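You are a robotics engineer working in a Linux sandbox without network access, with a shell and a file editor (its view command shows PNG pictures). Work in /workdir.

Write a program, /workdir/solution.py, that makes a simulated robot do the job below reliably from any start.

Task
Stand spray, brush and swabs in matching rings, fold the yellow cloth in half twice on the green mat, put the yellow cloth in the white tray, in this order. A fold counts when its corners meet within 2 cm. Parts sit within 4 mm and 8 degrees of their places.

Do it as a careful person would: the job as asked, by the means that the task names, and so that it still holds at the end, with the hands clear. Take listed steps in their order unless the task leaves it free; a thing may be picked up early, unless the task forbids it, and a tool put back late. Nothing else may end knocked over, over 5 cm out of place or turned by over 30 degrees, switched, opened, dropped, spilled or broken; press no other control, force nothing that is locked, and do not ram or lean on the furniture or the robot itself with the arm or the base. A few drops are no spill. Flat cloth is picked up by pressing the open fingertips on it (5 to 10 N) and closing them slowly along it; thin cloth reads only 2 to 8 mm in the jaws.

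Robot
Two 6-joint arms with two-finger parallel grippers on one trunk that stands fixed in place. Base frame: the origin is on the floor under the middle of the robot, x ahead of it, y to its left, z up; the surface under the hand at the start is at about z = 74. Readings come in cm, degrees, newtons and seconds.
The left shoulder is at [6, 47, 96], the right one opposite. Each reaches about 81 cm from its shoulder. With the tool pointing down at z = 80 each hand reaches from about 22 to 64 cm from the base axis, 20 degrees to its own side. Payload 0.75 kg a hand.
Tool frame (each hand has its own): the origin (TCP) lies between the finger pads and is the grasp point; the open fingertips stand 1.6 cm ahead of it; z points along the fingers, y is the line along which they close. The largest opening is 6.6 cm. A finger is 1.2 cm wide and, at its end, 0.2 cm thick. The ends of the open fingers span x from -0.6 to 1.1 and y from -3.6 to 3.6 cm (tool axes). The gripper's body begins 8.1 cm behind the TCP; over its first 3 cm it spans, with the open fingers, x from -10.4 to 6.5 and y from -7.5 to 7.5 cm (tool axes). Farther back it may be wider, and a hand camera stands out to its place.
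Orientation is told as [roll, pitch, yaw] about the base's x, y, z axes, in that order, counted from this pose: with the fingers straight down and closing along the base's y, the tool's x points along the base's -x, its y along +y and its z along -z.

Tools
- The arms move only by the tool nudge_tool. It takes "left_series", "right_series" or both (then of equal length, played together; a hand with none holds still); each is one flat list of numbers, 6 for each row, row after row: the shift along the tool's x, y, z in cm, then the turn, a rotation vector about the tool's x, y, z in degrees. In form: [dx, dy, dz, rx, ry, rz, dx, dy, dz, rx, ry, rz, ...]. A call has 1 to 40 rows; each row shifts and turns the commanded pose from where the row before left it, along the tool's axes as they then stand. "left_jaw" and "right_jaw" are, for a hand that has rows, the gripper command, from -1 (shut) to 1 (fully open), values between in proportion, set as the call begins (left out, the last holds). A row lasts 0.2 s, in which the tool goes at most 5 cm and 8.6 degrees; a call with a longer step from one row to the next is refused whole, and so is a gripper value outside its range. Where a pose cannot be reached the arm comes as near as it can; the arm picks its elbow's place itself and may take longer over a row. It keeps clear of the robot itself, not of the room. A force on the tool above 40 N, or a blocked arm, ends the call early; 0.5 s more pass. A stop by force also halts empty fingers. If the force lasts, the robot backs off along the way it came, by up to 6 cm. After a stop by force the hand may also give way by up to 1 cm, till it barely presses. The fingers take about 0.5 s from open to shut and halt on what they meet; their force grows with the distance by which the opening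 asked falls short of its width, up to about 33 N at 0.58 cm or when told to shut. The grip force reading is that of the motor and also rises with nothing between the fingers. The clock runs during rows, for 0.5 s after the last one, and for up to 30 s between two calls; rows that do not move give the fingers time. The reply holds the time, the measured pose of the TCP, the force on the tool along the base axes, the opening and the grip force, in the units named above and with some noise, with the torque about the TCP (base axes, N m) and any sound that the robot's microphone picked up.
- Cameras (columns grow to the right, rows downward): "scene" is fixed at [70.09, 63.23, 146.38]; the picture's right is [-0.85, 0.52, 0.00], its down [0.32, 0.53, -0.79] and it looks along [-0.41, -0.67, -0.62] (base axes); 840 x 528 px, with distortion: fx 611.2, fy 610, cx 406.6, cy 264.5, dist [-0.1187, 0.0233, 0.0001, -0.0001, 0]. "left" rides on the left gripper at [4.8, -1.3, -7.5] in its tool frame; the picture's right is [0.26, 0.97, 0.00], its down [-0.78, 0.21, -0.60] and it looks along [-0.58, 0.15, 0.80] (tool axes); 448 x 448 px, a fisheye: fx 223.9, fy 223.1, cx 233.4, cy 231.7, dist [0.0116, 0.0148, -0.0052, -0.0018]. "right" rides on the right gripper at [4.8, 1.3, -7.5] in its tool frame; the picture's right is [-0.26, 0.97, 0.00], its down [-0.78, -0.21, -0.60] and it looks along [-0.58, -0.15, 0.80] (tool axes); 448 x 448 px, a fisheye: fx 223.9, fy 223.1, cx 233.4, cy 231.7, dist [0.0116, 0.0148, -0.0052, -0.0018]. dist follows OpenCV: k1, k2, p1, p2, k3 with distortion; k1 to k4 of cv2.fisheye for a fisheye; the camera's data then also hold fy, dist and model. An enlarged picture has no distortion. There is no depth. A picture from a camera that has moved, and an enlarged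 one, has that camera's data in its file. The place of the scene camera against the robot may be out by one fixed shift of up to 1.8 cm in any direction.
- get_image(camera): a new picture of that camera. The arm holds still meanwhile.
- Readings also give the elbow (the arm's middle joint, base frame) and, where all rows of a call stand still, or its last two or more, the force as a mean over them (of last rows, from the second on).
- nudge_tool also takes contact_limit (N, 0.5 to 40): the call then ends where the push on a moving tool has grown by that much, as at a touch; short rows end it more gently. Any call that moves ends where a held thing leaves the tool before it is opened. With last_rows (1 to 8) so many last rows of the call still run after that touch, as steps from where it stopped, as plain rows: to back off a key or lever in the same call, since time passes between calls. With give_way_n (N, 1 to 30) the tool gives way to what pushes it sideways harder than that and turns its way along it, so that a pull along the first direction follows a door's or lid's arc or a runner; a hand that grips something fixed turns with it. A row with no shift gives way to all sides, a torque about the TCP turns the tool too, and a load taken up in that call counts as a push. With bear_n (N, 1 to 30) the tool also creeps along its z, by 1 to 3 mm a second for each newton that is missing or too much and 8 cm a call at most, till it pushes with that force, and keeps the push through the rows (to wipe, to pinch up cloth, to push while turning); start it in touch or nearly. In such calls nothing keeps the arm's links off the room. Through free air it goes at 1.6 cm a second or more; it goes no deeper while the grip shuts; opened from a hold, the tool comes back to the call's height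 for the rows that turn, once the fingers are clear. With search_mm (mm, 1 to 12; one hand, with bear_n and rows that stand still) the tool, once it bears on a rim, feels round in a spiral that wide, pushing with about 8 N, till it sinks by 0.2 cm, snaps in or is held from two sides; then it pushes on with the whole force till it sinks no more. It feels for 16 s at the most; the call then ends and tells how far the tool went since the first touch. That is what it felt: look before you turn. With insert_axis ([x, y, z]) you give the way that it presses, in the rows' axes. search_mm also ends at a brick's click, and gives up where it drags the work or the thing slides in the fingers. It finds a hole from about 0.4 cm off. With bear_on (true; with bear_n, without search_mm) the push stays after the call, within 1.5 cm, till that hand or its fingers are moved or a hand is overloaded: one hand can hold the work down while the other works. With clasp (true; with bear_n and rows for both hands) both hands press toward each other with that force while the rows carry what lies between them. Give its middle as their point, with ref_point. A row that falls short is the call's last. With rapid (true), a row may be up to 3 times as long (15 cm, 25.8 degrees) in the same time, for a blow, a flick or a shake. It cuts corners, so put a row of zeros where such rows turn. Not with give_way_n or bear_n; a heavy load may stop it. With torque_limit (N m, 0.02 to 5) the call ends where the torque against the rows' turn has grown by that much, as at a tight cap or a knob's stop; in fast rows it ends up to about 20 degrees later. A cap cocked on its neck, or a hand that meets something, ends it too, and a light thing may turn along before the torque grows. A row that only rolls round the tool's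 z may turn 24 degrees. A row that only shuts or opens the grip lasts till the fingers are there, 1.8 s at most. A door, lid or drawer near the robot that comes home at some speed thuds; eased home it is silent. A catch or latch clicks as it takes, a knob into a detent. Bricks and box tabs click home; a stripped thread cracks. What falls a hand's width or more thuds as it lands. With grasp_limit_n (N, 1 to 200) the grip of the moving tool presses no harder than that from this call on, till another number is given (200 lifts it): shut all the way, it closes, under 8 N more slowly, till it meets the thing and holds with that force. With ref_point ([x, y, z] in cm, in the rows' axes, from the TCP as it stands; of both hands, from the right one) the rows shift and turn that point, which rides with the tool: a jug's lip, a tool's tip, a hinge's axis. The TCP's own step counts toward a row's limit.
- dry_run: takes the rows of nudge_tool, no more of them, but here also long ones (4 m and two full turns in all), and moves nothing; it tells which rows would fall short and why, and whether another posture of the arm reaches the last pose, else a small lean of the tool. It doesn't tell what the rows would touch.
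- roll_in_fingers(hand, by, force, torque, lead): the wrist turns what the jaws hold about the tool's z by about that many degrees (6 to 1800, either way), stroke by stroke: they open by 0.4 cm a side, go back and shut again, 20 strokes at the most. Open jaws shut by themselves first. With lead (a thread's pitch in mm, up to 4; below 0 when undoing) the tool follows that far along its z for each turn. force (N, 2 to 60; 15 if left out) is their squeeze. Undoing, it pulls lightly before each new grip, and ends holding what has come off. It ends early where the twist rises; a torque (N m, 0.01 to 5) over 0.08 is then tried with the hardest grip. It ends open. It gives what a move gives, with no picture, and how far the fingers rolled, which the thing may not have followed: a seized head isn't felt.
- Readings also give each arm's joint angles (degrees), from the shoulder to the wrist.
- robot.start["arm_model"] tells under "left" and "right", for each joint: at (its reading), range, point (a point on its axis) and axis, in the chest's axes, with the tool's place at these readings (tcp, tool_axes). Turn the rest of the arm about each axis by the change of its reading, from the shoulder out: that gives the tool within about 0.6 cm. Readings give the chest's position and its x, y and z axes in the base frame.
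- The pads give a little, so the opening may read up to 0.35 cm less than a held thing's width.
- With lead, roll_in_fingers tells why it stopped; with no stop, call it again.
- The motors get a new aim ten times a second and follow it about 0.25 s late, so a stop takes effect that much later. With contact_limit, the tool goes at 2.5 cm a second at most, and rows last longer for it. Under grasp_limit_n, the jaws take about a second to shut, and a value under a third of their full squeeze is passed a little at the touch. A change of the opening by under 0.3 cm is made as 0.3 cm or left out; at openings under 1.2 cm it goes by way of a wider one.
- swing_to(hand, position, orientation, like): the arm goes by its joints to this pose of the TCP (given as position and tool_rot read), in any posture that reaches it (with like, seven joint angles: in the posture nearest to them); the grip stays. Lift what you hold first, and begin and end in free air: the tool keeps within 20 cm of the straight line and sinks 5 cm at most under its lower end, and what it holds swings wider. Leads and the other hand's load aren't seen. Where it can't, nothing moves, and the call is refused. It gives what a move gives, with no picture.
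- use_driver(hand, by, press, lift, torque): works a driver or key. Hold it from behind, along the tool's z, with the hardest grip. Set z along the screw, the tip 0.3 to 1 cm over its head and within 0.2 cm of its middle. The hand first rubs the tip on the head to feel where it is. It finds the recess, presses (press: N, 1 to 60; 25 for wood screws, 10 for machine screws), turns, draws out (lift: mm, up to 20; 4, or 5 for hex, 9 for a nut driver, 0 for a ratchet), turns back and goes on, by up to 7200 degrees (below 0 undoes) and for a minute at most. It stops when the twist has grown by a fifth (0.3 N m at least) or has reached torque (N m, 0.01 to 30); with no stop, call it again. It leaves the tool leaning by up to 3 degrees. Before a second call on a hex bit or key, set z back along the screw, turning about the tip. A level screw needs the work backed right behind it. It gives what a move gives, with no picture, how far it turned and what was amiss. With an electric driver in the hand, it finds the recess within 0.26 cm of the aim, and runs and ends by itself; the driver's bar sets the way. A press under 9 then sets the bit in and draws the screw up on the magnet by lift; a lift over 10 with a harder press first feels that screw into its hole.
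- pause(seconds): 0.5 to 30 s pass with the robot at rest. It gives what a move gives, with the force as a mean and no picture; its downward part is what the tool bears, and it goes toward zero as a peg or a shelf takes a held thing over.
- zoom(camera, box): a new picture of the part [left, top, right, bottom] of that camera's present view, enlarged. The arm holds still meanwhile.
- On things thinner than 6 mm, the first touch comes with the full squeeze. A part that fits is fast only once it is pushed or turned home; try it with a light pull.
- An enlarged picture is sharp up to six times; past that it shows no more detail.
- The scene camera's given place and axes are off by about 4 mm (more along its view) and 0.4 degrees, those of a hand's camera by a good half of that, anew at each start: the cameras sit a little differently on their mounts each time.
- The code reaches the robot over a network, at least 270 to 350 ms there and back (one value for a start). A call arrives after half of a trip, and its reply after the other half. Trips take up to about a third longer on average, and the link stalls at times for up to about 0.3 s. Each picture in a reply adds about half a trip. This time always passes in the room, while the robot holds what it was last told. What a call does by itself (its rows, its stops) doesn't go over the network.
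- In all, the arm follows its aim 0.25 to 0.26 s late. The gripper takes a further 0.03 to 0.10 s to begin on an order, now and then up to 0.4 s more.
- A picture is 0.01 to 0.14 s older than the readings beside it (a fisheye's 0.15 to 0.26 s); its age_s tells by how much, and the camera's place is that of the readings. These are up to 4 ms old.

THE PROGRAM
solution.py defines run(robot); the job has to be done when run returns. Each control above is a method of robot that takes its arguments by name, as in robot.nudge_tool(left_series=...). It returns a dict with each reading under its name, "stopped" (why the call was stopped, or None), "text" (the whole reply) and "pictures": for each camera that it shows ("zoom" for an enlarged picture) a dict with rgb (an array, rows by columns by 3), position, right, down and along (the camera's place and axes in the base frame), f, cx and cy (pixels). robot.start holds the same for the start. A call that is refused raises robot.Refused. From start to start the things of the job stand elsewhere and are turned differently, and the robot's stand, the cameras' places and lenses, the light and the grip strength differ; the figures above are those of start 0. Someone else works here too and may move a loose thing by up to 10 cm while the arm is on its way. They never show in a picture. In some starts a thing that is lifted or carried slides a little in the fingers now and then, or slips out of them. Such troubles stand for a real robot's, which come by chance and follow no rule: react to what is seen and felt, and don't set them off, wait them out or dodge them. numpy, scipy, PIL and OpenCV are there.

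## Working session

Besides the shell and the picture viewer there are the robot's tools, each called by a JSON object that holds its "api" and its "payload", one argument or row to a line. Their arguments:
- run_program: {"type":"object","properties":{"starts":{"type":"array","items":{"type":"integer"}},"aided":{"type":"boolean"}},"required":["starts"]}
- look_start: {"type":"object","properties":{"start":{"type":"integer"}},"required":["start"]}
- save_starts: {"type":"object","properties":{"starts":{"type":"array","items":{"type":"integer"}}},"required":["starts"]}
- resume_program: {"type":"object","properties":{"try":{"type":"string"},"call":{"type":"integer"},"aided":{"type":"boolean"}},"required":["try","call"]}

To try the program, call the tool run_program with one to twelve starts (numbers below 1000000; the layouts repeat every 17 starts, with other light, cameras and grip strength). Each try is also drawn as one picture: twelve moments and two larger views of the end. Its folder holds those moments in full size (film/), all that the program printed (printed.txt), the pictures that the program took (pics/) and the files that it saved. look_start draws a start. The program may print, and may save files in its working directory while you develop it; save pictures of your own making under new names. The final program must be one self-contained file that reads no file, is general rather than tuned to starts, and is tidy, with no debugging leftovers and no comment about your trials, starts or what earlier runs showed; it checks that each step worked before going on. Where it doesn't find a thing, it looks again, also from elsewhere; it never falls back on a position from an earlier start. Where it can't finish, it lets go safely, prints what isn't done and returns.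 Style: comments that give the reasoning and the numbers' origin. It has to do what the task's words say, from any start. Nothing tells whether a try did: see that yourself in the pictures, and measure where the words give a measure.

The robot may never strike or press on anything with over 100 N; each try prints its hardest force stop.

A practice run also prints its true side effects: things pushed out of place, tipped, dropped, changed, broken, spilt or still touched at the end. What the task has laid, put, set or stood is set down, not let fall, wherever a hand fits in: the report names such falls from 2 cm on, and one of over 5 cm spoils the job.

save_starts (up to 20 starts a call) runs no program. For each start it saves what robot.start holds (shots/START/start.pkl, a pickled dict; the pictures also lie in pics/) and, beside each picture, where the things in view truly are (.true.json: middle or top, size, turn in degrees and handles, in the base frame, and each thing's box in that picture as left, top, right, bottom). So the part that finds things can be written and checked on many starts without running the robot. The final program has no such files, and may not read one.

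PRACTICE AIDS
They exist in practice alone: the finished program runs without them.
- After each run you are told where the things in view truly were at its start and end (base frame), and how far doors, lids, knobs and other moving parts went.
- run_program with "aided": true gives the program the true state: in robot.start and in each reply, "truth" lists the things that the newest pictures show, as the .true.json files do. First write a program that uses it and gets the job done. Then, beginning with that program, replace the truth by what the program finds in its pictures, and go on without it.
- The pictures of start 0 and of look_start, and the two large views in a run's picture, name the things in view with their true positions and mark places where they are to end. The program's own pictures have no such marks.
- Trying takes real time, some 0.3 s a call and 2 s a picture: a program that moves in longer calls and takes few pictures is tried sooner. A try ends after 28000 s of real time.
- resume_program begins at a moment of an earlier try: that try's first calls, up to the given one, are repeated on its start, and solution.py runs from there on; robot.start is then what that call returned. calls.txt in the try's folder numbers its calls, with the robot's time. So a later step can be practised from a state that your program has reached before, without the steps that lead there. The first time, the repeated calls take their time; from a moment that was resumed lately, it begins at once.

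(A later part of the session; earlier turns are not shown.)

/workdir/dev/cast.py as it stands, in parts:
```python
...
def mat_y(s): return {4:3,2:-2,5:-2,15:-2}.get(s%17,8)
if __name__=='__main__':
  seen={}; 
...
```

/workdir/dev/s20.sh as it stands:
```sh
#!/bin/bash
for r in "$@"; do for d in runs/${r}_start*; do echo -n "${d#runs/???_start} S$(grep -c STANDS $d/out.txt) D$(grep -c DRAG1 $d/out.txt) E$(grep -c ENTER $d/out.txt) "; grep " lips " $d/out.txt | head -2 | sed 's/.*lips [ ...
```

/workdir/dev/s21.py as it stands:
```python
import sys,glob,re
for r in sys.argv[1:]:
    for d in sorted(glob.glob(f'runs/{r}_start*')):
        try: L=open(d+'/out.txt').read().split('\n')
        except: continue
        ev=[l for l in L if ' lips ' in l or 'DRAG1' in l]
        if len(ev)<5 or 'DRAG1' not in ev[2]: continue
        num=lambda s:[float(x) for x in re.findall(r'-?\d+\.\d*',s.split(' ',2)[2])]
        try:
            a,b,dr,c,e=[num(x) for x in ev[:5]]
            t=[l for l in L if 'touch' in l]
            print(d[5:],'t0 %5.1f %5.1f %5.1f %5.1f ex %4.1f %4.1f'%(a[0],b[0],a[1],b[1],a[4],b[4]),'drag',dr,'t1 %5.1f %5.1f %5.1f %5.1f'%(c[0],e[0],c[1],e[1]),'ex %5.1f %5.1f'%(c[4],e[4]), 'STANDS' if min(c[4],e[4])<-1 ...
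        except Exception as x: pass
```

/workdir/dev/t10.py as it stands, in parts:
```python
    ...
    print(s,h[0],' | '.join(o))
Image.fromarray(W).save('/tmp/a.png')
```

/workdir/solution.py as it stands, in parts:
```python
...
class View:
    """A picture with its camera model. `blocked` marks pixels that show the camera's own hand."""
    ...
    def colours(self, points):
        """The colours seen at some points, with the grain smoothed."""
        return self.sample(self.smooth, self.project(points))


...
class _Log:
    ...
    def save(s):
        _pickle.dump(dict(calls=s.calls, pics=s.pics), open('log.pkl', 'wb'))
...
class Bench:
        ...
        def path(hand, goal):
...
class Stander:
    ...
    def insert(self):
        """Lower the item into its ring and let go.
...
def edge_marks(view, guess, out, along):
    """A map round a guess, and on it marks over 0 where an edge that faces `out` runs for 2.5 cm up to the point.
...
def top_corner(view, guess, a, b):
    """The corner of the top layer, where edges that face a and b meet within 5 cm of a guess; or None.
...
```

{"api": "run_program", "payload": {
  "starts": [100188,100192,100199,100202,100203,100204,100205,100206,100207,100208,100209,100210],
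  "aided": true
}}

```text
start 100188: the program ran to its end; ended at 434 s after 239 calls; force stops 0; side effects: none; picture: runs/093_start100188/film.png
truly, at the start (base frame, cm): screen spray middle [67.1, -28.9, 79.6], turned -89.0 degrees; dust brush middle [61.1, -39.8, 78.2], turned 88.0 degrees; swab tube middle [60.5, -25.8, 78.0], turned -92.0 degrees; yellow cloth middle [49.2, 7.8, 74.3], its own corners [[32.6, 24.6, 74.3], [32.7, -7.7, 74.3], [65.0, -8.3, 74.3], [64.9, 24.0, 74.3]], 100% lying open; green mat top [47.3, 8.0, 74.2], turned 90.0 degrees; white tray top [39.1, -25.0, 74.4], turned 90.0 degrees; minus contact middle [35.6, -83.1, 75.5], turned -90.0 degrees; bridge contact middle [42.2, -83.1, 75.5], turned -90.0 degrees; contact rest middle [44.8, -85.5, 74.5], turned -90.0 degrees; lower battery shell middle [44.8, -64.0, 74.6], turned -90.0 degrees; upper battery shell middle [56.3, -64.0, 74.7], turned -90.0 degrees
truly, at the end (base frame, cm): screen spray middle [51.9, -18.5, 80.0], turned -60.0 degrees; dust brush middle [51.9, -25.2, 78.6], turned 128.0 degrees; swab tube middle [52.1, -31.3, 78.4], turned -124.0 degrees; yellow cloth middle [38.1, -24.0, 74.9], its own corners [[46.1, -16.6, 74.5], [46.2, -17.0, 74.9], [45.6, -15.6, 74.9], [45.5, -16.5, 74.7]], 26% lying open; green mat top [47.3, 8.0, 74.2], turned 90.0 degrees; white tray top [39.1, -25.0, 74.4], turned 90.0 degrees; white tray middle [41.8, -25.0, 75.7], turned -90.0 degrees; battery cell middle [34.8, -43.0, 75.5], turned -90.0 degrees; battery cell middle [38.8, -43.0, 75.5], turned 90.0 degrees; battery cell middle [42.8, -43.0, 75.5], turned 90.0 degrees; port board middle [48.8, 58.8, 75.6], turned -90.0 degrees; cell rest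 middle [44.8, -43.0, 74.5], turned -90.0 degrees; battery cell middle [46.8, -43.0, 75.5], turned -90.0 degrees; battery cell middle [50.8, -43.0, 75.5], turned -90.0 degrees; loudspeaker middle [54.7, 58.8, 75.7], turned -90.0 degrees; battery cell middle [54.8, -43.0, 75.5], turned 90.0 degrees
The job is done.

start 100192: the program ran to its end; ended at 421 s after 238 calls; force stops 0; side effects: none; picture: runs/093_start100192/film.png
truly, at the start (base frame, cm): screen spray middle [59.4, -21.9, 79.6], turned -11.0 degrees; dust brush middle [61.1, -36.8, 78.2], turned 155.0 degrees; swab tube middle [58.9, -27.8, 78.0], turned -26.0 degrees; yellow cloth middle [45.3, 7.2, 74.3], its own corners [[26.5, 21.6, 74.3], [31.0, -10.4, 74.3], [63.0, -6.6, 74.3], [58.5, 25.4, 74.3]], 100% lying open; green mat top [47.3, 8.0, 74.2], turned 90.0 degrees; white tray top [39.1, -25.0, 74.4], turned 90.0 degrees; battery cell middle [38.8, -43.0, 75.5], turned 90.0 degrees; battery cell middle [34.8, -43.0, 75.5], turned -90.0 degrees; battery cell middle [42.8, -43.0, 75.5], turned 90.0 degrees; white tray middle [41.8, -25.0, 75.7], turned -90.0 degrees; battery cell middle [46.8, -43.0, 75.5], turned -90.0 degrees; cell rest middle [44.8, -43.0, 74.5], turned -90.0 degrees; battery cell middle [50.8, -43.0, 75.5], turned -90.0 degrees; battery cell middle [54.8, -43.0, 75.5], turned 90.0 degrees; lower battery shell middle [44.8, -64.0, 74.6], turned -90.0 degrees; upper battery shell middle [56.3, -64.0, 74.7], turned -90.0 degrees
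truly, at the end (base frame, cm): screen spray middle [51.9, -18.5, 80.0], turned 58.0 degrees; dust brush middle [51.8, -25.1, 78.6], turned -170.0 degrees; swab tube middle [52.0, -31.3, 78.4], turned -45.0 degrees; yellow cloth middle [38.9, -24.9, 74.9], its own corners [[46.6, -16.8, 74.5], [46.5, -17.0, 75.0], [46.4, -16.8, 74.8], [45.6, -16.6, 74.7]], 26% lying open; green mat top [47.3, 8.0, 74.2], turned 90.0 degrees; white tray top [39.1, -25.0, 74.4], turned 90.0 degrees; white tray middle [41.8, -25.0, 75.7], turned -90.0 degrees; battery cell middle [34.8, -43.0, 75.5], turned -90.0 degrees; battery cell middle [38.8, -43.0, 75.5], turned 90.0 degrees; battery cell middle [42.8, -43.0, 75.5], turned 90.0 degrees; port board middle [48.8, 58.8, 75.6], turned -90.0 degrees; cell rest middle [44.8, -43.0, 74.5], turned -90.0 degrees; battery cell middle [46.8, -43.0, 75.5], turned -90.0 degrees; battery cell middle [50.8, -43.0, 75.5], turned -90.0 degrees; loudspeaker middle [54.7, 58.8, 75.7], turned -90.0 degrees; battery cell middle [54.8, -43.0, 75.5], turned 90.0 degrees
The job is done.

start 100199: the program ran to its end; ended at 415 s after 229 calls; force stops 0; side effects: none; picture: runs/093_start100199/film.png
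truly, at the start (base frame, cm): screen spray middle [67.2, -24.4, 79.6], turned -13.0 degrees; dust brush middle [61.3, -25.4, 78.2], turned -84.0 degrees; swab tube middle [62.6, -31.8, 78.0], turned 173.0 degrees; yellow cloth middle [46.0, 10.0, 74.3], its own corners [[29.6, 26.9, 74.3], [29.3, -5.4, 74.3], [61.6, -6.2, 74.3], [61.8, 26.1, 74.3]], 100% lying open; green mat top [47.3, 8.0, 74.2], turned 90.0 degrees; white tray top [39.1, -25.0, 74.4], turned 90.0 degrees; minus contact middle [35.6, -83.1, 75.5], turned -90.0 degrees; bridge contact middle [42.2, -83.1, 75.5], turned -90.0 degrees; contact rest middle [44.8, -85.5, 74.5], turned -90.0 degrees; white tray middle [41.8, -25.0, 75.7], turned -90.0 degrees; lower battery shell middle [44.8, -64.0, 74.6], turned -90.0 degrees; upper battery shell middle [56.3, -64.0, 74.7], turned -90.0 degrees
truly, at the end (base frame, cm): screen spray middle [52.0, -18.7, 80.0], turned 22.0 degrees; dust brush middle [52.0, -25.2, 78.6], turned -39.0 degrees; swab tube middle [52.0, -31.4, 78.4], turned -158.0 degrees; yellow cloth middle [38.0, -24.8, 74.9], its own corners [[45.3, -16.0, 74.5], [45.4, -17.1, 75.0], [44.5, -16.0, 74.8], [44.8, -16.7, 74.7]], 26% lying open; green mat top [47.3, 8.0, 74.2], turned 90.0 degrees; white tray top [39.1, -25.0, 74.4], turned 90.0 degrees; white tray middle [41.8, -25.0, 75.7], turned -90.0 degrees; battery cell middle [34.8, -43.0, 75.5], turned -90.0 degrees; battery cell middle [38.8, -43.0, 75.5], turned 90.0 degrees; battery cell middle [42.8, -43.0, 75.5], turned 90.0 degrees; cell rest middle [44.8, -43.0, 74.5], turned -90.0 degrees; battery cell middle [46.8, -43.0, 75.5], turned -90.0 degrees; port board middle [48.8, 58.8, 75.6], turned -90.0 degrees;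 battery cell middle [50.8, -43.0, 75.5], turned -90.0 degrees; loudspeaker middle [54.7, 58.8, 75.7], turned -90.0 degrees; battery cell middle [54.8, -43.0, 75.5], turned 90.0 degrees
The job is done.

start 100202: the program ran to its end; ended at 417 s after 240 calls; force stops 0; side effects: none; picture: runs/093_start100202/film.png
truly, at the start (base frame, cm): screen spray middle [63.7, -40.5, 79.6], turned -136.0 degrees; dust brush middle [59.7, -25.6, 78.2], turned -145.0 degrees; swab tube middle [68.8, -22.5, 78.0], turned -136.0 degrees; yellow cloth middle [47.5, 6.2, 74.3], its own corners [[29.7, 21.9, 74.3], [32.0, -10.4, 74.3], [64.2, -8.8, 74.3], [62.0, 23.4, 74.3]], 100% lying open; green mat top [47.3, 3.0, 74.2], turned 90.0 degrees; white tray top [39.1, -30.0, 74.4], turned 90.0 degrees; battery cell middle [42.8, -48.0, 75.5], turned 90.0 degrees; battery cell middle [38.8, -48.0, 75.5], turned 90.0 degrees; battery cell middle [46.8, -48.0, 75.5], turned -90.0 degrees; battery cell middle [34.8, -48.0, 75.5], turned -90.0 degrees; white tray middle [41.8, -30.0, 75.7], turned -90.0 degrees; cell rest middle [44.8, -48.0, 74.5], turned -90.0 degrees; battery cell middle [50.8, -48.0, 75.5], turned -90.0 degrees; battery cell middle [54.8, -48.0, 75.5], turned 90.0 degrees; lower battery shell middle [44.8, -69.0, 74.6], turned -90.0 degrees; upper battery shell middle [56.3, -69.0, 74.7], turned -90.0 degrees
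truly, at the end (base frame, cm): screen spray middle [52.0, -23.5, 80.0], turned -115.0 degrees; dust brush middle [52.0, -30.2, 78.6], turned 170.0 degrees; swab tube middle [52.0, -36.5, 78.4], turned -114.0 degrees; yellow cloth middle [38.4, -29.8, 74.8], its own corners [[46.5, -22.0, 74.5], [46.0, -22.7, 75.0], [46.1, -22.3, 74.8], [46.2, -22.1, 74.7]], 26% lying open; green mat top [47.3, 3.0, 74.2], turned 90.0 degrees; white tray top [39.1, -30.0, 74.4], turned 90.0 degrees; white tray middle [41.8, -30.0, 75.7], turned -90.0 degrees; battery cell middle [34.8, -48.0, 75.5], turned -90.0 degrees; battery cell middle [38.8, -48.0, 75.5], turned 90.0 degrees; battery cell middle [42.8, -48.0, 75.5], turned 90.0 degrees; cell rest middle [44.8, -48.0, 74.5], turned -90.0 degrees; battery cell middle [46.8, -48.0, 75.5], turned -90.0 degrees; port board middle [48.8, 53.8, 75.6], turned -90.0 degrees; battery cell middle [50.8, -48.0, 75.5], turned -90.0 degrees; loudspeaker middle [54.7, 53.8, 75.7], turned -90.0 degrees; battery cell middle [54.8, -48.0, 75.5], turned 90.0 degrees
The job is done.

start 100203: the program ran to its end; ended at 536 s after 317 calls; force stops 0; side effects: none; picture: runs/093_start100203/film.png
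truly, at the start (base frame, cm): screen spray middle [72.9, -24.1, 79.6], turned 88.0 degrees; dust brush middle [60.4, -28.3, 78.2], turned -36.0 degrees; swab tube middle [61.7, -41.7, 78.0], turned 133.0 degrees; yellow cloth middle [48.7, -3.0, 74.3], its own corners [[29.2, 10.5, 74.3], [35.2, -21.3, 74.3], [67.0, -16.0, 74.3], [61.1, 15.8, 74.3]], 100% lying open; green mat top [47.3, -2.0, 74.2], turned 90.0 degrees; white tray top [39.1, -35.0, 74.4], turned 90.0 degrees; white tray middle [41.8, -35.0, 75.7], turned -90.0 degrees; battery cell middle [34.8, -53.0, 75.5], turned -90.0 degrees; battery cell middle [38.8, -53.0, 75.5], turned 90.0 degrees; battery cell middle [42.8, -53.0, 75.5], turned 90.0 degrees; cell rest middle [44.8, -53.0, 74.5], turned -90.0 degrees; battery cell middle [46.8, -53.0, 75.5], turned -90.0 degrees; battery cell middle [50.8, -53.0, 75.5], turned -90.0 degrees; battery cell middle [54.8, -53.0, 75.5], turned 90.0 degrees
truly, at the end (base frame, cm): screen spray middle [51.9, -28.5, 80.0], turned 67.0 degrees; dust brush middle [51.9, -35.2, 78.6], turned -74.0 degrees; swab tube middle [51.9, -41.5, 78.4], turned 169.0 degrees; yellow cloth middle [34.7, -32.5, 75.6], its own corners [[40.1, -17.6, 74.3], [41.2, -27.6, 75.5], [41.6, -28.3, 75.4], [28.6, -20.8, 74.8]], 35% lying open; green mat top [47.3, -2.0, 74.2], turned 90.0 degrees; white tray top [39.0, -35.0, 74.4], turned 90.0 degrees; white tray middle [41.7, -35.0, 75.7], turned -90.0 degrees; battery cell middle [34.8, -53.0, 75.5], turned -90.0 degrees; battery cell middle [38.8, -53.0, 75.5], turned 90.0 degrees; battery cell middle [42.8, -53.0, 75.5], turned 90.0 degrees; cell rest middle [44.8, -53.0, 74.5], turned -90.0 degrees; battery cell middle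 [46.8, -53.0, 75.5], turned -90.0 degrees; port board middle [48.8, 48.8, 75.6], turned -90.0 degrees; battery cell middle [50.8, -53.0, 75.5], turned -90.0 degrees; loudspeaker middle [54.7, 48.8, 75.7], turned -90.0 degrees; battery cell middle [54.8, -53.0, 75.5], turned 90.0 degrees
Stopped: the yellow cloth was not found. Not done: put it in the tray.

start 100204: the program ran to its end; ended at 427 s after 248 calls; force stops 0; side effects: none; picture: runs/093_start100204/film.png
truly, at the start (base frame, cm): screen spray middle [61.7, -24.2, 79.6], turned 8.0 degrees; dust brush middle [62.6, -29.8, 78.2], turned 40.0 degrees; swab tube middle [70.8, -25.1, 78.0], turned -26.0 degrees; yellow cloth middle [49.1, 4.6, 74.3], its own corners [[30.7, 19.5, 74.3], [34.2, -12.6, 74.3], [66.4, -9.7, 74.3], [62.9, 22.4, 74.3]], 100% lying open; green mat top [47.3, 8.0, 74.2], turned 90.0 degrees; white tray top [39.1, -25.0, 74.4], turned 90.0 degrees; white tray middle [41.8, -25.0, 75.7], turned -90.0 degrees; battery cell middle [34.8, -43.0, 75.5], turned -90.0 degrees; battery cell middle [38.8, -43.0, 75.5], turned 90.0 degrees; battery cell middle [42.8, -43.0, 75.5], turned 90.0 degrees; battery cell middle [46.8, -43.0, 75.5], turned -90.0 degrees; cell rest middle [44.8, -43.0, 74.5], turned -90.0 degrees; battery cell middle [50.8, -43.0, 75.5], turned -90.0 degrees; battery cell middle [54.8, -43.0, 75.5], turned 90.0 degrees; lower battery shell middle [44.8, -64.0, 74.6], turned -90.0 degrees
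truly, at the end (base frame, cm): screen spray middle [51.8, -18.6, 80.0], turned 59.0 degrees; dust brush middle [51.9, -25.1, 78.6], turned 70.0 degrees; swab tube middle [51.8, -31.4, 78.4], turned -1.0 degrees; yellow cloth middle [38.1, -24.4, 74.9], its own corners [[45.5, -16.4, 74.5], [45.6, -16.6, 75.0], [45.7, -16.3, 74.8], [45.3, -16.5, 74.7]], 26% lying open; green mat top [47.3, 8.0, 74.2], turned 90.0 degrees; white tray top [39.1, -25.0, 74.4], turned 90.0 degrees; white tray middle [41.8, -25.0, 75.7], turned -90.0 degrees; battery cell middle [34.8, -43.0, 75.5], turned -90.0 degrees; battery cell middle [38.8, -43.0, 75.5], turned 90.0 degrees; battery cell middle [42.8, -43.0, 75.5], turned 90.0 degrees; cell rest middle [44.8, -43.0, 74.5], turned -90.0 degrees; battery cell middle [46.8, -43.0, 75.5], turned -90.0 degrees; port board middle [48.8, 58.8, 75.6], turned -90.0 degrees; battery cell middle [50.8, -43.0, 75.5], turned -90.0 degrees; loudspeaker middle [54.7, 58.8, 75.7], turned -90.0 degrees; battery cell middle [54.8, -43.0, 75.5], turned 90.0 degrees
The job is done.

start 100205: the program ran to its end; ended at 482 s after 278 calls; force stops 0; side effects: none; picture: runs/093_start100205/film.png
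truly, at the start (base frame, cm): screen spray middle [67.1, -28.9, 79.6], turned -89.0 degrees; dust brush middle [61.1, -39.8, 78.2], turned 88.0 degrees; swab tube middle [60.5, -25.8, 78.0], turned -92.0 degrees; yellow cloth middle [49.2, 7.8, 74.3], its own corners [[32.6, 24.6, 74.3], [32.7, -7.7, 74.3], [65.0, -8.3, 74.3], [64.9, 24.0, 74.3]], 100% lying open; green mat top [47.3, 8.0, 74.2], turned 90.0 degrees; white tray top [39.1, -25.0, 74.4], turned 90.0 degrees; battery cell middle [46.8, -43.0, 75.5], turned -90.0 degrees; battery cell middle [42.8, -43.0, 75.5], turned 90.0 degrees; battery cell middle [50.8, -43.0, 75.5], turned -90.0 degrees; cell rest middle [44.8, -43.0, 74.5], turned -90.0 degrees; battery cell middle [38.8, -43.0, 75.5], turned 90.0 degrees; battery cell middle [54.8, -43.0, 75.5], turned 90.0 degrees; white tray middle [41.8, -25.0, 75.7], turned -90.0 degrees; battery cell middle [34.8, -43.0, 75.5], turned -90.0 degrees; lower battery shell middle [44.8, -64.0, 74.6], turned -90.0 degrees; upper battery shell middle [56.3, -64.0, 74.7], turned -90.0 degrees
truly, at the end (base frame, cm): screen spray middle [51.9, -18.5, 80.0], turned -64.0 degrees; dust brush middle [51.9, -25.2, 78.6], turned 126.0 degrees; swab tube middle [52.0, -31.5, 78.4], turned -119.0 degrees; yellow cloth middle [38.9, -24.9, 74.8], its own corners [[47.3, -17.8, 74.5], [47.4, -17.7, 74.9], [47.0, -17.3, 74.8], [46.3, -17.6, 74.7]], 27% lying open; green mat top [47.3, 8.0, 74.2], turned 90.0 degrees; white tray top [39.1, -25.0, 74.4], turned 90.0 degrees; white tray middle [41.8, -25.0, 75.7], turned -90.0 degrees; battery cell middle [34.8, -43.0, 75.5], turned -90.0 degrees; battery cell middle [38.8, -43.0, 75.5], turned 90.0 degrees; battery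 cell middle [42.8, -43.0, 75.5], turned 90.0 degrees; cell rest middle [44.8, -43.0, 74.5], turned -90.0 degrees; battery cell middle [46.8, -43.0, 75.5], turned -90.0 degrees; port board middle [48.8, 58.8, 75.6], turned -90.0 degrees; battery cell middle [50.8, -43.0, 75.5], turned -90.0 degrees; loudspeaker middle [54.7, 58.8, 75.7], turned -90.0 degrees; battery cell middle [54.8, -43.0, 75.5], turned 90.0 degrees
The job is done.

start 100206: the program ran to its end; ended at 466 s after 278 calls; force stops 0; side effects: none; picture: runs/093_start100206/film.png
truly, at the start (base frame, cm): screen spray middle [59.1, -27.2, 79.6], turned 175.0 degrees; dust brush middle [71.4, -20.6, 78.2], turned 16.0 degrees; swab tube middle [63.7, -17.4, 78.0], turned 33.0 degrees; yellow cloth middle [46.0, 5.9, 74.3], its own corners [[28.0, 21.3, 74.3], [30.7, -10.9, 74.3], [62.9, -8.9, 74.3], [60.3, 23.3, 74.3]], 100% lying open; green mat top [47.3, 8.0, 74.2], turned 90.0 degrees; white tray top [39.1, -25.0, 74.4], turned 90.0 degrees; white tray middle [41.8, -25.0, 75.7], turned -90.0 degrees; battery cell middle [34.8, -43.0, 75.5], turned -90.0 degrees; battery cell middle [38.8, -43.0, 75.5], turned 90.0 degrees; battery cell middle [42.8, -43.0, 75.5], turned 90.0 degrees; battery cell middle [46.8, -43.0, 75.5], turned -90.0 degrees; cell rest middle [44.8, -43.0, 74.5], turned -90.0 degrees; battery cell middle [50.8, -43.0, 75.5], turned -90.0 degrees; battery cell middle [54.8, -43.0, 75.5], turned 90.0 degrees
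truly, at the end (base frame, cm): screen spray middle [52.1, -18.6, 80.0], turned -173.0 degrees; dust brush middle [52.1, -25.2, 78.6], turned 35.0 degrees; swab tube middle [51.9, -31.4, 78.4], turned 36.0 degrees; yellow cloth middle [38.7, -24.6, 74.9], its own corners [[46.4, -17.1, 74.5], [46.6, -17.2, 75.0], [46.9, -16.5, 74.8], [45.8, -17.3, 74.7]], 27% lying open; green mat top [47.3, 8.0, 74.2], turned 90.0 degrees; white tray top [39.1, -25.0, 74.4], turned 90.0 degrees; white tray middle [41.8, -25.0, 75.7], turned -90.0 degrees; battery cell middle [34.8, -43.0, 75.5], turned -90.0 degrees; battery cell middle [38.8, -43.0, 75.5], turned 90.0 degrees; battery cell middle [42.8, -43.0, 75.5], turned 90.0 degrees; port board middle [48.8, 58.8, 75.6], turned -90.0 degrees; cell rest middle [44.8, -43.0, 74.5], turned -90.0 degrees; battery cell middle [46.8, -43.0, 75.5], turned -90.0 degrees; battery cell middle [50.8, -43.0, 75.5], turned -90.0 degrees; loudspeaker middle [54.7, 58.8, 75.7], turned -90.0 degrees; battery cell middle [54.8, -43.0, 75.5], turned 90.0 degrees
The job is done.

start 100207: the program ran to its end; ended at 403 s after 226 calls; force stops 0; side effects: none; picture: runs/093_start100207/film.png
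truly, at the start (base frame, cm): screen spray middle [60.0, -22.8, 79.6], turned 149.0 degrees; dust brush middle [60.8, -35.2, 78.2], turned -93.0 degrees; swab tube middle [68.4, -33.7, 78.0], turned -13.0 degrees; yellow cloth middle [45.0, 10.9, 74.3], its own corners [[26.7, 25.9, 74.3], [30.1, -6.2, 74.3], [62.2, -3.5, 74.3], [58.8, 28.6, 74.3]], 100% lying open; green mat top [47.3, 8.0, 74.2], turned 90.0 degrees; white tray top [39.1, -25.0, 74.4], turned 90.0 degrees; battery cell middle [38.8, -43.0, 75.5], turned 90.0 degrees; battery cell middle [34.8, -43.0, 75.5], turned -90.0 degrees; battery cell middle [42.8, -43.0, 75.5], turned 90.0 degrees; battery cell middle [46.8, -43.0, 75.5], turned -90.0 degrees; cell rest middle [44.8, -43.0, 74.5], turned -90.0 degrees; battery cell middle [50.8, -43.0, 75.5], turned -90.0 degrees; white tray middle [41.8, -25.0, 75.7], turned -90.0 degrees; battery cell middle [54.8, -43.0, 75.5], turned 90.0 degrees; lower battery shell middle [44.8, -64.0, 74.6], turned -90.0 degrees; upper battery shell middle [56.3, -64.0, 74.7], turned -90.0 degrees
truly, at the end (base frame, cm): screen spray middle [51.9, -18.5, 80.0], turned 157.0 degrees; dust brush middle [51.9, -25.2, 78.6], turned -65.0 degrees; swab tube middle [51.8, -31.3, 78.4], turned 14.0 degrees; yellow cloth middle [39.1, -26.1, 74.9], its own corners [[47.6, -19.0, 74.5], [47.6, -19.8, 74.9], [47.5, -19.0, 74.8], [47.2, -19.0, 74.7]], 26% lying open; green mat top [47.3, 8.0, 74.2], turned 90.0 degrees; white tray top [39.0, -25.0, 74.4], turned 90.0 degrees; white tray middle [41.7, -25.0, 75.7], turned -90.0 degrees; battery cell middle [34.8, -43.0, 75.5], turned -90.0 degrees; battery cell middle [38.8, -43.0, 75.5], turned 90.0 degrees; battery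 cell middle [42.8, -43.0, 75.5], turned 90.0 degrees; cell rest middle [44.8, -43.0, 74.5], turned -90.0 degrees; battery cell middle [46.8, -43.0, 75.5], turned -90.0 degrees; port board middle [48.8, 58.8, 75.6], turned -90.0 degrees; battery cell middle [50.8, -43.0, 75.5], turned -90.0 degrees; loudspeaker middle [54.7, 58.8, 75.7], turned -90.0 degrees; battery cell middle [54.8, -43.0, 75.5], turned 90.0 degrees
The job is done.

start 100208: the program ran to its end; ended at 413 s after 236 calls; force stops 0; side effects: none; picture: runs/093_start100208/film.png
truly, at the start (base frame, cm): screen spray middle [68.1, -14.7, 79.6], turned 152.0 degrees; dust brush middle [72.3, -28.3, 78.2], turned -13.0 degrees; swab tube middle [62.2, -30.9, 78.0], turned -96.0 degrees; yellow cloth middle [45.4, 7.4, 74.3], its own corners [[27.6, 23.0, 74.3], [29.9, -9.2, 74.3], [62.2, -7.6, 74.3], [59.8, 24.7, 74.3]], 100% lying open; green mat top [47.3, 8.0, 74.2], turned 90.0 degrees; white tray top [39.1, -25.0, 74.4], turned 90.0 degrees; white tray middle [41.8, -25.0, 75.7], turned -90.0 degrees; battery cell middle [38.8, -43.0, 75.5], turned 90.0 degrees; battery cell middle [42.8, -43.0, 75.5], turned 90.0 degrees; battery cell middle [34.8, -43.0, 75.5], turned -90.0 degrees; battery cell middle [46.8, -43.0, 75.5], turned -90.0 degrees; cell rest middle [44.8, -43.0, 74.5], turned -90.0 degrees; battery cell middle [50.8, -43.0, 75.5], turned -90.0 degrees; battery cell middle [54.8, -43.0, 75.5], turned 90.0 degrees; lower battery shell middle [44.8, -64.0, 74.6], turned -90.0 degrees
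truly, at the end (base frame, cm): screen spray middle [51.8, -18.5, 80.0], turned 136.0 degrees; dust brush middle [52.0, -25.1, 78.6], turned -4.0 degrees; swab tube middle [51.8, -31.3, 78.4], turned -74.0 degrees; yellow cloth middle [38.7, -24.7, 74.9], its own corners [[46.7, -17.4, 74.5], [46.9, -17.3, 74.9], [46.4, -16.3, 74.8], [46.3, -17.6, 74.7]], 27% lying open; green mat top [47.3, 8.0, 74.2], turned 90.0 degrees; white tray top [39.1, -25.0, 74.4], turned 90.0 degrees; white tray middle [41.8, -25.0, 75.7], turned -90.0 degrees; battery cell middle [34.8, -43.0, 75.5], turned -90.0 degrees; battery cell middle [38.8, -43.0, 75.5], turned 90.0 degrees; battery cell middle [42.8, -43.0, 75.5], turned 90.0 degrees; cell rest middle [44.8, -43.0, 74.5], turned -90.0 degrees; battery cell middle [46.8, -43.0, 75.5], turned -90.0 degrees; port board middle [48.8, 58.8, 75.6], turned -90.0 degrees; battery cell middle [50.8, -43.0, 75.5], turned -90.0 degrees; loudspeaker middle [54.7, 58.8, 75.7], turned -90.0 degrees; battery cell middle [54.8, -43.0, 75.5], turned 90.0 degrees
The job is done.

start 100209: the program ran to its end; ended at 498 s after 287 calls; force stops 0; side effects: none; picture: runs/093_start100209/film.png
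truly, at the start (base frame, cm): screen spray middle [59.4, -21.9, 79.6], turned -11.0 degrees; dust brush middle [61.1, -36.8, 78.2], turned 155.0 degrees; swab tube middle [58.9, -27.8, 78.0], turned -26.0 degrees; yellow cloth middle [45.3, 7.2, 74.3], its own corners [[26.5, 21.6, 74.3], [31.0, -10.4, 74.3], [63.0, -6.6, 74.3], [58.5, 25.4, 74.3]], 100% lying open; green mat top [47.3, 8.0, 74.2], turned 90.0 degrees; white tray top [39.1, -25.0, 74.4], turned 90.0 degrees; minus contact middle [35.6, -83.1, 75.5], turned -90.0 degrees; bridge contact middle [42.2, -83.1, 75.5], turned -90.0 degrees; contact rest middle [44.8, -85.5, 74.5], turned -90.0 degrees; lower battery shell middle [44.8, -64.0, 74.6], turned -90.0 degrees; white tray middle [41.8, -25.0, 75.7], turned -90.0 degrees
truly, at the end (base frame, cm): screen spray middle [51.9, -18.5, 80.0], turned 59.0 degrees; dust brush middle [51.9, -25.3, 78.6], turned -170.0 degrees; swab tube middle [51.9, -31.5, 78.4], turned -40.0 degrees; yellow cloth middle [38.5, -24.9, 74.9], its own corners [[46.3, -17.6, 74.5], [46.3, -17.6, 75.0], [46.5, -16.3, 74.7], [45.6, -17.6, 74.6]], 27% lying open; green mat top [47.3, 8.0, 74.2], turned 90.0 degrees; white tray top [39.1, -25.0, 74.4], turned 90.0 degrees; white tray middle [41.8, -25.0, 75.7], turned -90.0 degrees; battery cell middle [34.8, -43.0, 75.5], turned -90.0 degrees; battery cell middle [38.8, -43.0, 75.5], turned 90.0 degrees; battery cell middle [42.8, -43.0, 75.5], turned 90.0 degrees; cell rest middle [44.8, -43.0, 74.5], turned -90.0 degrees; battery cell middle [46.8, -43.0, 75.5], turned -90.0 degrees; port board middle [48.8, 58.8, 75.6], turned -90.0 degrees; battery cell middle [50.8, -43.0, 75.5], turned -90.0 degrees; loudspeaker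 middle [54.7, 58.8, 75.7], turned -90.0 degrees; battery cell middle [54.8, -43.0, 75.5], turned 90.0 degrees
The job is done.

start 100210: the program ran to its end; ended at 414 s after 225 calls; force stops 0; side effects: none; picture: runs/093_start100210/film.png
truly, at the start (base frame, cm): screen spray middle [67.5, -30.7, 79.6], turned 66.0 degrees; dust brush middle [62.3, -31.6, 78.2], turned 88.0 degrees; swab tube middle [62.9, -17.7, 78.0], turned 175.0 degrees; yellow cloth middle [49.0, 7.6, 74.3], its own corners [[30.0, 21.7, 74.3], [34.9, -10.2, 74.3], [66.9, -5.9, 74.3], [62.0, 26.0, 74.3]], 100% lying open; green mat top [47.3, 8.0, 74.2], turned 90.0 degrees; white tray top [39.1, -25.0, 74.4], turned 90.0 degrees; minus contact middle [35.6, -83.1, 75.5], turned -90.0 degrees; bridge contact middle [42.2, -83.1, 75.5], turned -90.0 degrees; contact rest middle [44.8, -85.5, 74.5], turned -90.0 degrees; lower battery shell middle [44.8, -64.0, 74.6], turned -90.0 degrees; white tray middle [41.8, -25.0, 75.7], turned -90.0 degrees; upper battery shell middle [56.3, -64.0, 74.7], turned -90.0 degrees
truly, at the end (base frame, cm): screen spray middle [52.0, -18.7, 80.0], turned 97.0 degrees; dust brush middle [51.9, -25.2, 78.6], turned 111.0 degrees; swab tube middle [52.0, -31.3, 78.4], turned 179.0 degrees; yellow cloth middle [38.4, -25.2, 74.8], its own corners [[46.1, -16.9, 74.5], [46.2, -18.2, 74.9], [45.7, -17.0, 74.9], [45.2, -16.7, 74.7]], 26% lying open; green mat top [47.3, 8.0, 74.2], turned 90.0 degrees; white tray top [39.1, -25.0, 74.4], turned 90.0 degrees; white tray middle [41.8, -25.0, 75.7], turned -90.0 degrees; battery cell middle [34.8, -43.0, 75.5], turned -90.0 degrees; battery cell middle [38.8, -43.0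, 75.5], turned 90.0 degrees; battery cell middle [42.8, -43.0, 75.5], turned 90.0 degrees; cell rest middle [44.8, -43.0, 74.5], turned -90.0 degrees; battery cell middle [46.8, -43.0, 75.5], turned -90.0 degrees; port board middle [48.8, 58.8, 75.6], turned -90.0 degrees; battery cell middle [50.8, -43.0, 75.5], turned -90.0 degrees; battery cell middle [54.8, -43.0, 75.5], turned 90.0 degrees; loudspeaker middle [54.7, 58.8, 75.7], turned -90.0 degrees
The job is done.
```

```bash
cd /workdir; dev/s20.sh 093; python3 dev/s21.py 093 | cut -c1-150; for s in 100203; do echo == $s; grep -E "SEE|NIP|LAID|lips|STANDS|DRAG1|rim |PINCHED|SHEAR|TOP|top |EVEN|GRIPPED|TRAY|IN WELL|Trouble|text|well|CLINGS" runs/093_start$s/out.txt | cut -c1-190; done
```

```text
100188 S0 D1 E3 -0.5 -2.7|-0.5 -2.5| [-0.1 -0.2] [ 0.   0.2 -1.  -1. ]a [ 0.1  1.  -0.4] b [-0.6 -0.5  0.1]  max 1.5 
100192 S0 D1 E3 -0.9 -2.9|-0.7 -2.6| [ 0.3 -0.1] [ 0.1  0.1 -0.4 -0.7]a [ 0.2  0.  -0.2] b [-1.  -0.2 -0.1]  max 1.0 
100199 S0 D1 E3 -0.8 -2.6|-0.7 -2.3| [-0.1 -0.3] [ 0.   0.  -1.5 -1.6]a [-0.7 -0.  -1.1] b [-0.5 -0.8  0.1]  max 1.4 
100202 S0 D1 E3 -0.8 -2.4|-0.7 -1.5| [-0.1 -0.3] [ 0.  -0.  -0.8 -0.6]a [-0.1 -0.3 -0.7] b [-0.3 -0.4 -0.5]  max 1.0 
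100203 S0 D5 E4 -1.1 -2.6|-1. -2.6| [ 0.1 -0. ] [ 0.1  0.  -0.8 -0.6]a [-1.4 -9.9 -8.9] b [-8.1 -0.7 -0.8]  max 12.7 
100204 S0 D1 E4 -0.6 -2.7|-0.6 -2.5| [-0.2 -0.1] [ 0.  -0.  -0.7 -1. ]a [-0.1  0.1 -0.2] b [-0.2  0.2  0.1]  max 0.5 
100205 S1 D3 E3 -0.7 -2.6|-0.6 -2.4| [ 0.1 -0.3] [ 0.   0.2 -0.5 -0.5]a [0.2 0.5 0.1] b [-1.  -0.3  0.1]  max 1.1 
100206 S1 D3 E3 -0.7 -2.7|-0.7 -2.7| [ 0.1 -0.2] [ 0.   0.1 -2.5 -2.6]a [-0.2  0.6 -0.1] b [-0.6  0.5  0.2]  max 1.4 
100207 S0 D1 E3 -0.6 -2.9|-0.5 -2.5| [-0.  -0.3] [ 0.   0.2 -1.7 -1.4]a [-0.  -0.  -0.8] b [-0.4 -0.1  0. ]  max 0.9 
100208 S0 D1 E3 -0.6 -2.7|-0.5 -2.2| [-0.1 -0.3] [ 0.   0.1 -1.2 -1. ]a [-0.2  1.1  0.1] b [-0.4 -0.3  0.2]  max 1.3 
100209 S1 D3 E4 -1. -2.7|-0.9 -2.7| [ 0.  -0.2] [ 0.   0.2 -2.4 -2.6]a [-0.   1.3  0. ] b [-0.7  0.2  0. ]  max 1.6 
100210 S0 D1 E3 -0.9 -2.7|-0.9 -2.7| [ 0.2 -0.1] [ 0.   0.2 -1.3 -1.1]a [ 0.2 -0.1 -1.3] b [-0.9 -0.4  0.1]  max 1.8 
093_start100188 t0  -0.5  -0.5  -2.7  -2.5 ex  0.6  2.0 drag [0.6, 2.8, 0.6, 2.2] t1  -0.2  -0.1  -0.1  -0.2 ex  -0.9  -1.0 
093_start100192 t0  -0.9  -0.7  -2.9  -2.6 ex  2.0  2.3 drag [0.9, 3.3, 0.9, 2.2] t1  -0.2   0.3  -0.5  -0.1 ex  -0.6  -0.4 
093_start100199 t0  -0.8  -0.7  -2.6  -2.3 ex  1.3  2.0 drag [0.8, 3.1, 0.8, 1.8] t1  -0.3  -0.1  -0.3  -0.3 ex  -0.6  -1.5 
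093_start100202 t0  -0.8  -0.7  -2.4  -1.5 ex  0.6  0.1 drag [0.8, 3.0, 0.8, 1.0] t1  -0.4  -0.1   0.2  -0.3 ex  -0.8  -0.8 
093_start100203 t0  -1.1  -1.0  -2.6  -2.6 ex  1.4  2.0 drag [-0.0, -3.7] t1   0.7   0.8  -6.5  -2.4 ex   4.6   2.1 
093_start100204 t0  -0.6  -0.6  -2.7  -2.5 ex  1.1  2.7 drag [0.6, 3.1, 0.6, 2.3] t1  -0.3  -0.2   0.0  -0.1 ex  -0.5  -0.7 
093_start100205 t0  -0.7  -0.6  -2.6  -2.4 ex  1.2  2.0 drag [0.8, 2.9, 0.8, 2.0] t1  -0.2  -0.1  -0.3  -0.2 ex  -0.8  -2.3 STANDS
093_start100206 t0  -0.7  -0.7  -2.7  -2.7 ex  1.5  2.2 drag [1.0, 3.1, 1.0, 2.4] t1   0.0   0.0  -0.3  -0.4 ex  -0.7  -3.2 STANDS
093_start100207 t0  -0.6  -0.5  -2.9  -2.5 ex  1.7  2.0 drag [0.7, 3.2, 0.7, 2.1] t1  -0.3  -0.0  -0.1  -0.3 ex  -0.6  -1.7 STANDS
093_start100208 t0  -0.6  -0.5  -2.7  -2.2 ex  1.5  1.7 drag [0.6, 3.1, 0.6, 1.8] t1  -0.4  -0.1  -0.1  -0.3 ex  -0.4  -1.2 
093_start100209 t0  -1.0  -0.9  -2.7  -2.7 ex  1.4  2.3 drag [1.2, 3.0, 1.2, 2.3] t1  -0.1   0.2  -0.2  -0.3 ex  -0.8  -2.9 STANDS
093_start100210 t0  -0.9  -0.9  -2.7  -2.7 ex  1.8  2.0 drag [1.1, 3.2, 1.1, 2.4] t1  -0.1   0.2  -0.2  -0.1 ex  -0.5  -1.3 
== 100203
#103 t=176 SEE 1 [33.33 32.76] [47.73 -2.86] 9.3
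#111 t=203 NIP left 4.4 0.01 0.17
#111 t=203 NIP right 4.4 -0.1 0.24
#114 t=216 LAID [0.17, 0.24]
#123 t=230 SEE 2 [17.42 32.94] [34.98 -1.76] -1.2
#127 t=234   lips left [-1.1 -2.6] [ 0.  -0.1  1.4  1.8]
#131 t=239   lips right [-1.  -2.6] [ 0.   2.6  2.  -2.9]
#131 t=239 DRAG1 l[-0.  -3.7]
#142 t=260 SEE 2 [19.13 32.64] [34.43 -1.96] 2.4
#146 t=264   lips left [ 0.7 -6.5] [ 0.  -0.   4.6  5.3]
#150 t=268   lips right [ 0.8 -2.4] [ 0.7  2.5  2.1 -2.7]
#150 t=268 DRAG1 l[ 0.  -6.9]
#161 t=290 SEE 2 [21.2 33.6] [34.13 -1.96] 0.0
#165 t=295   lips left [  1.3 -14.4] [ 0.  -0.1 10.2 10.6]
#169 t=299   lips right [ 3.9 -1.9] [ 3.9  2.   1.7 -2. ]
#169 t=299 DRAG1 l[ -0.  -12.5]
#180 t=323 SEE 2 [17.87 32.51] [32.18  0.49] 25.1
#184 t=327   lips left [-1.9 -7.2] [  0.    0.  -15.6 -14.6]
#188 t=331   lips right [ 4.4 -2. ] [ 4.2  2.1  1.6 -2.2]
#188 t=331 DRAG1 l[-4.3 -0. ] r[-4.3  3.4]
#200 t=354 SEE 2 [16.89 30.36] [32.58 -0.61] 26.0
#204 t=358   lips left [-1.1 -8.7] [  0.    0.  -14.5 -13.4]
#208 t=363   lips right [0.9 0.2] [ 0.8 -0.2 -1.  -0.4]
#208 t=363 DRAG1 l[-1. -0.] r[-1.   0.3]
#221 t=385 SEE 2 [16.61 30.31] [32.48 -0.81] 26.2
#225 t=389   lips left [-0.9 -8.8] [  0.    0.  -14.1 -12.9]
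#229 t=394   lips right [ 0.1 -0. ] [ 0.1  0.  -0.8 -0.6]
#235 t=403   rim [0.16 0.13]
#243 t=417 PINCHED -6 0.27 d 1.8
#244 t=417 SHEAR (1.8, 2, 30, 4) [-0.  -0.1] [0.1 0. ] [ 0.1 -0. ]
#248 t=428 TOP a [ -1.4 -11.5 -10.7] b [-8.3  1.   1.3] z [0.1 0.1] max 14.9 c0 [31.2 15.8 74.3]
#248 t=428   top [0.3 0.1 0.1 0. ]
#251 t=431 TOP a [ -1.4 -11.1 -10.2] b [-8.3  0.8  0.9] z [0.1 0.2] max 14.5 c0 [31.2 15.8 74.3]
#251 t=431   top [0.3 0.1 0.1 0. ]
#254 t=434 TOP a [ -1.4 -10.8 -10. ] b [-8.3  0.5  0.6] z [0.1 0.2] max 14.1 c0 [31.2 15.8 74.3]
#254 t=434   top [0.3 0.1 0.1 0. ]
#257 t=436 TOP a [ -1.3 -10.5  -9.5] b [-8.2  0.1  0. ] z [0.2 0.2] max 13.7 c0 [31.2 15.8 74.3]
#257 t=436   top [0.3 0.1 0.1 0. ]
#260 t=439 TOP a [ -1.4 -10.2  -9.2] b [-8.1 -0.2 -0.3] z [0.2 0.2] max 13.2 c0 [31.2 15.8 74.3]
#260 t=439   top [0.3 0.1 0.1 0. ]
#263 t=442 TOP a [-1.4 -9.9 -8.8] b [-8.1 -0.7 -0.9] z [0.2 0.2] max 12.7 c0 [31.2 15.8 74.3]
#263 t=442   top [0.3 0.  0.  0. ]
#274 t=459 TOP a [-1.4 -9.9 -8.9] b [-8.1 -0.7 -0.8] z [0.2 0.2] max 12.7 c0 [31.2 15.8 74.3]
#274 t=459 EVEN [-0.2 -0.1  0.1]
#278 t=463 SEE 4 [17.74 19.68] [29.63  3.89] 25.2
#284 t=479   rim [-0.02  0.05]
#292 t=493 PINCHED 0 0.14 d 1.3
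#293 t=493 GRIPPED a [ -1.4 -10.4  -9.6] b [-8.  -0.8 -0.7] z [0.2 0.3] max 12.9 c0 [31.2 15.9 74.3]
#301 t=515 TRAY a [ -3.2 -10.7 -10. ] b [-11.5   1.5   1.1] z [1.1 1.2] max 15.0 c0 [ 40.1 -17.6  74.3]
#301 t=515 well [-4.04  2.36] top 77.7 tray moved [ 0.26 -0.15]
#304 t=518 IN WELL [0.76 0.28]
#316 t=531 Trouble the yellow cloth was not found
```

View /workdir/runs/093_start100203/film.png

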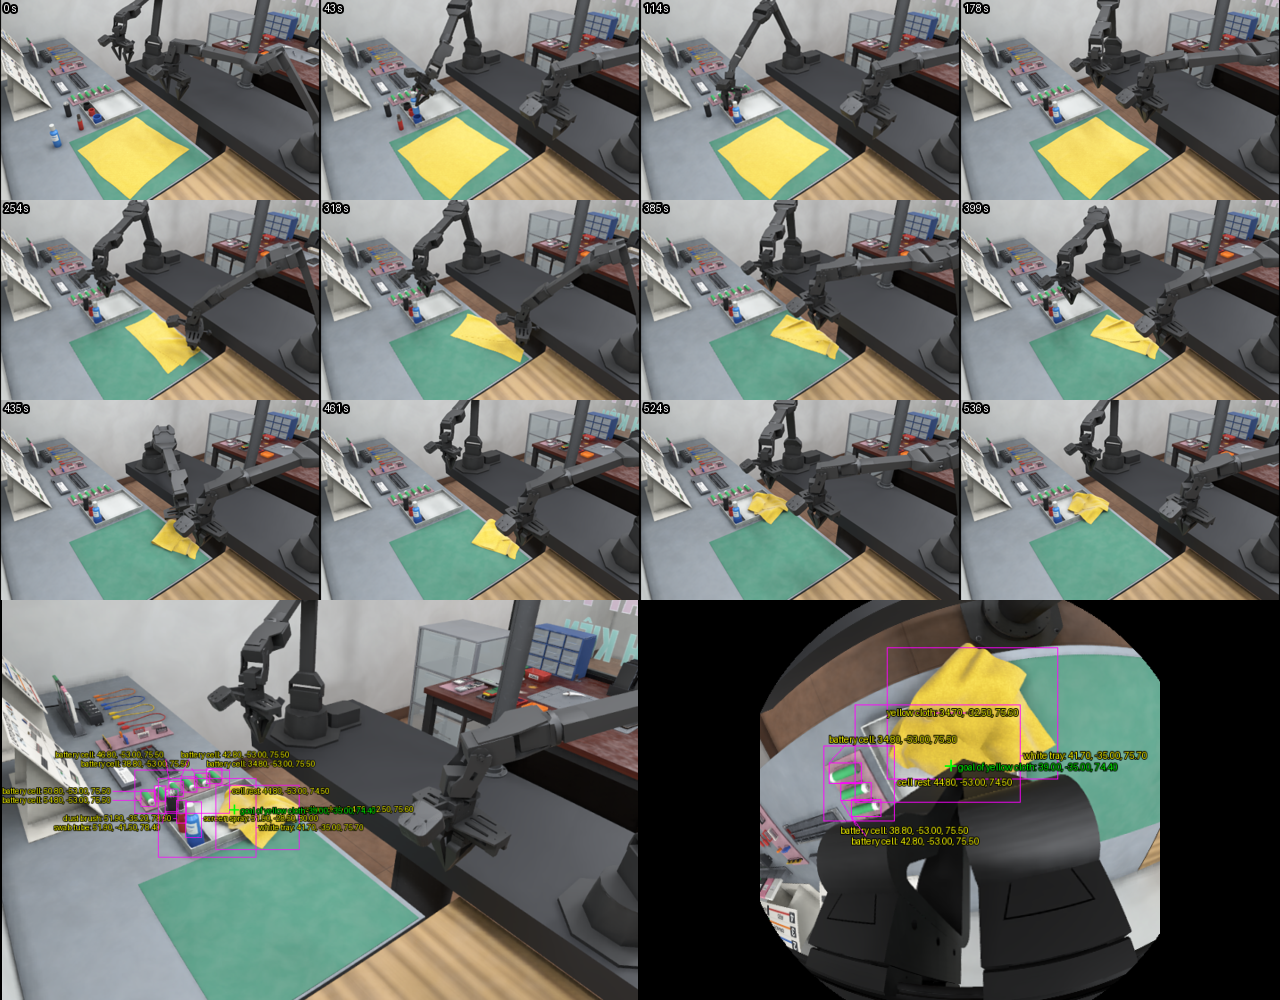

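```bash
cd /workdir; cat > /tmp/t.py <<'E'
import sys,pickle,numpy as np,cv2,glob,re
sys.path.insert(0,'/workdir')
import solution as S
from solution import *
from PIL import Image
def load(f):
    d=pickle.load(open(f,'rb')); vs=[]
    for w in d['views']:
        v=S.View.__new__(S.View); v.__dict__.update(w); v.smooth=cv2.GaussianBlur(v.rgb.astype(np.float32),(0,0),0.7); vs.append(v)
    return d,vs
if __name__=='__main__':
    fs=sys.argv[1:]
    W=Image.new('RGB',(1700,500*len(fs)))
    for i,f in enumerate(fs):
        d,(v,)=load(f); c,out,away=d['corner'],d['out'],d['away']
        g=c-away*1.5
        grid,side=edge_marks(v,g,out,away); lip=edge_marks(v,g,away,out)[1].T
        print(f,side.max(),lip.max(),np.minimum(side,lip).max(),top_corner(v,g,out,away))
        m=np.dstack([np.clip((side+0.028)*4000,0,255),np.clip((lip+0.028)*4000,0,255),(np.minimum(side,lip)>0)*255]).astype(np.uint8)
        W.paste(Image.fromarray(v.rgb).resize((500,500)),(0,500*i))
        W.paste(Image.fromarray(v.colours(grid).astype(np.uint8)).resize((500,500)),(520,500*i))
        W.paste(Image.fromarray(m).resize((500,500)),(1040,500*i))
    W.save('/tmp/a.png')
E
cp /tmp/t.py dev/lipv.py; python3 dev/lipv.py $(ls runs/093_start100203/keep_*lip_left.pkl | head -2)
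```

```text
runs/093_start100203/keep_126_lip_left.pkl 0.022 0.022 0.022 [44.08 14.88 74.6 ]
runs/093_start100203/keep_145_lip_left.pkl 0.022 0.022 0.022 [44.12 14.9  74.6 ]
```

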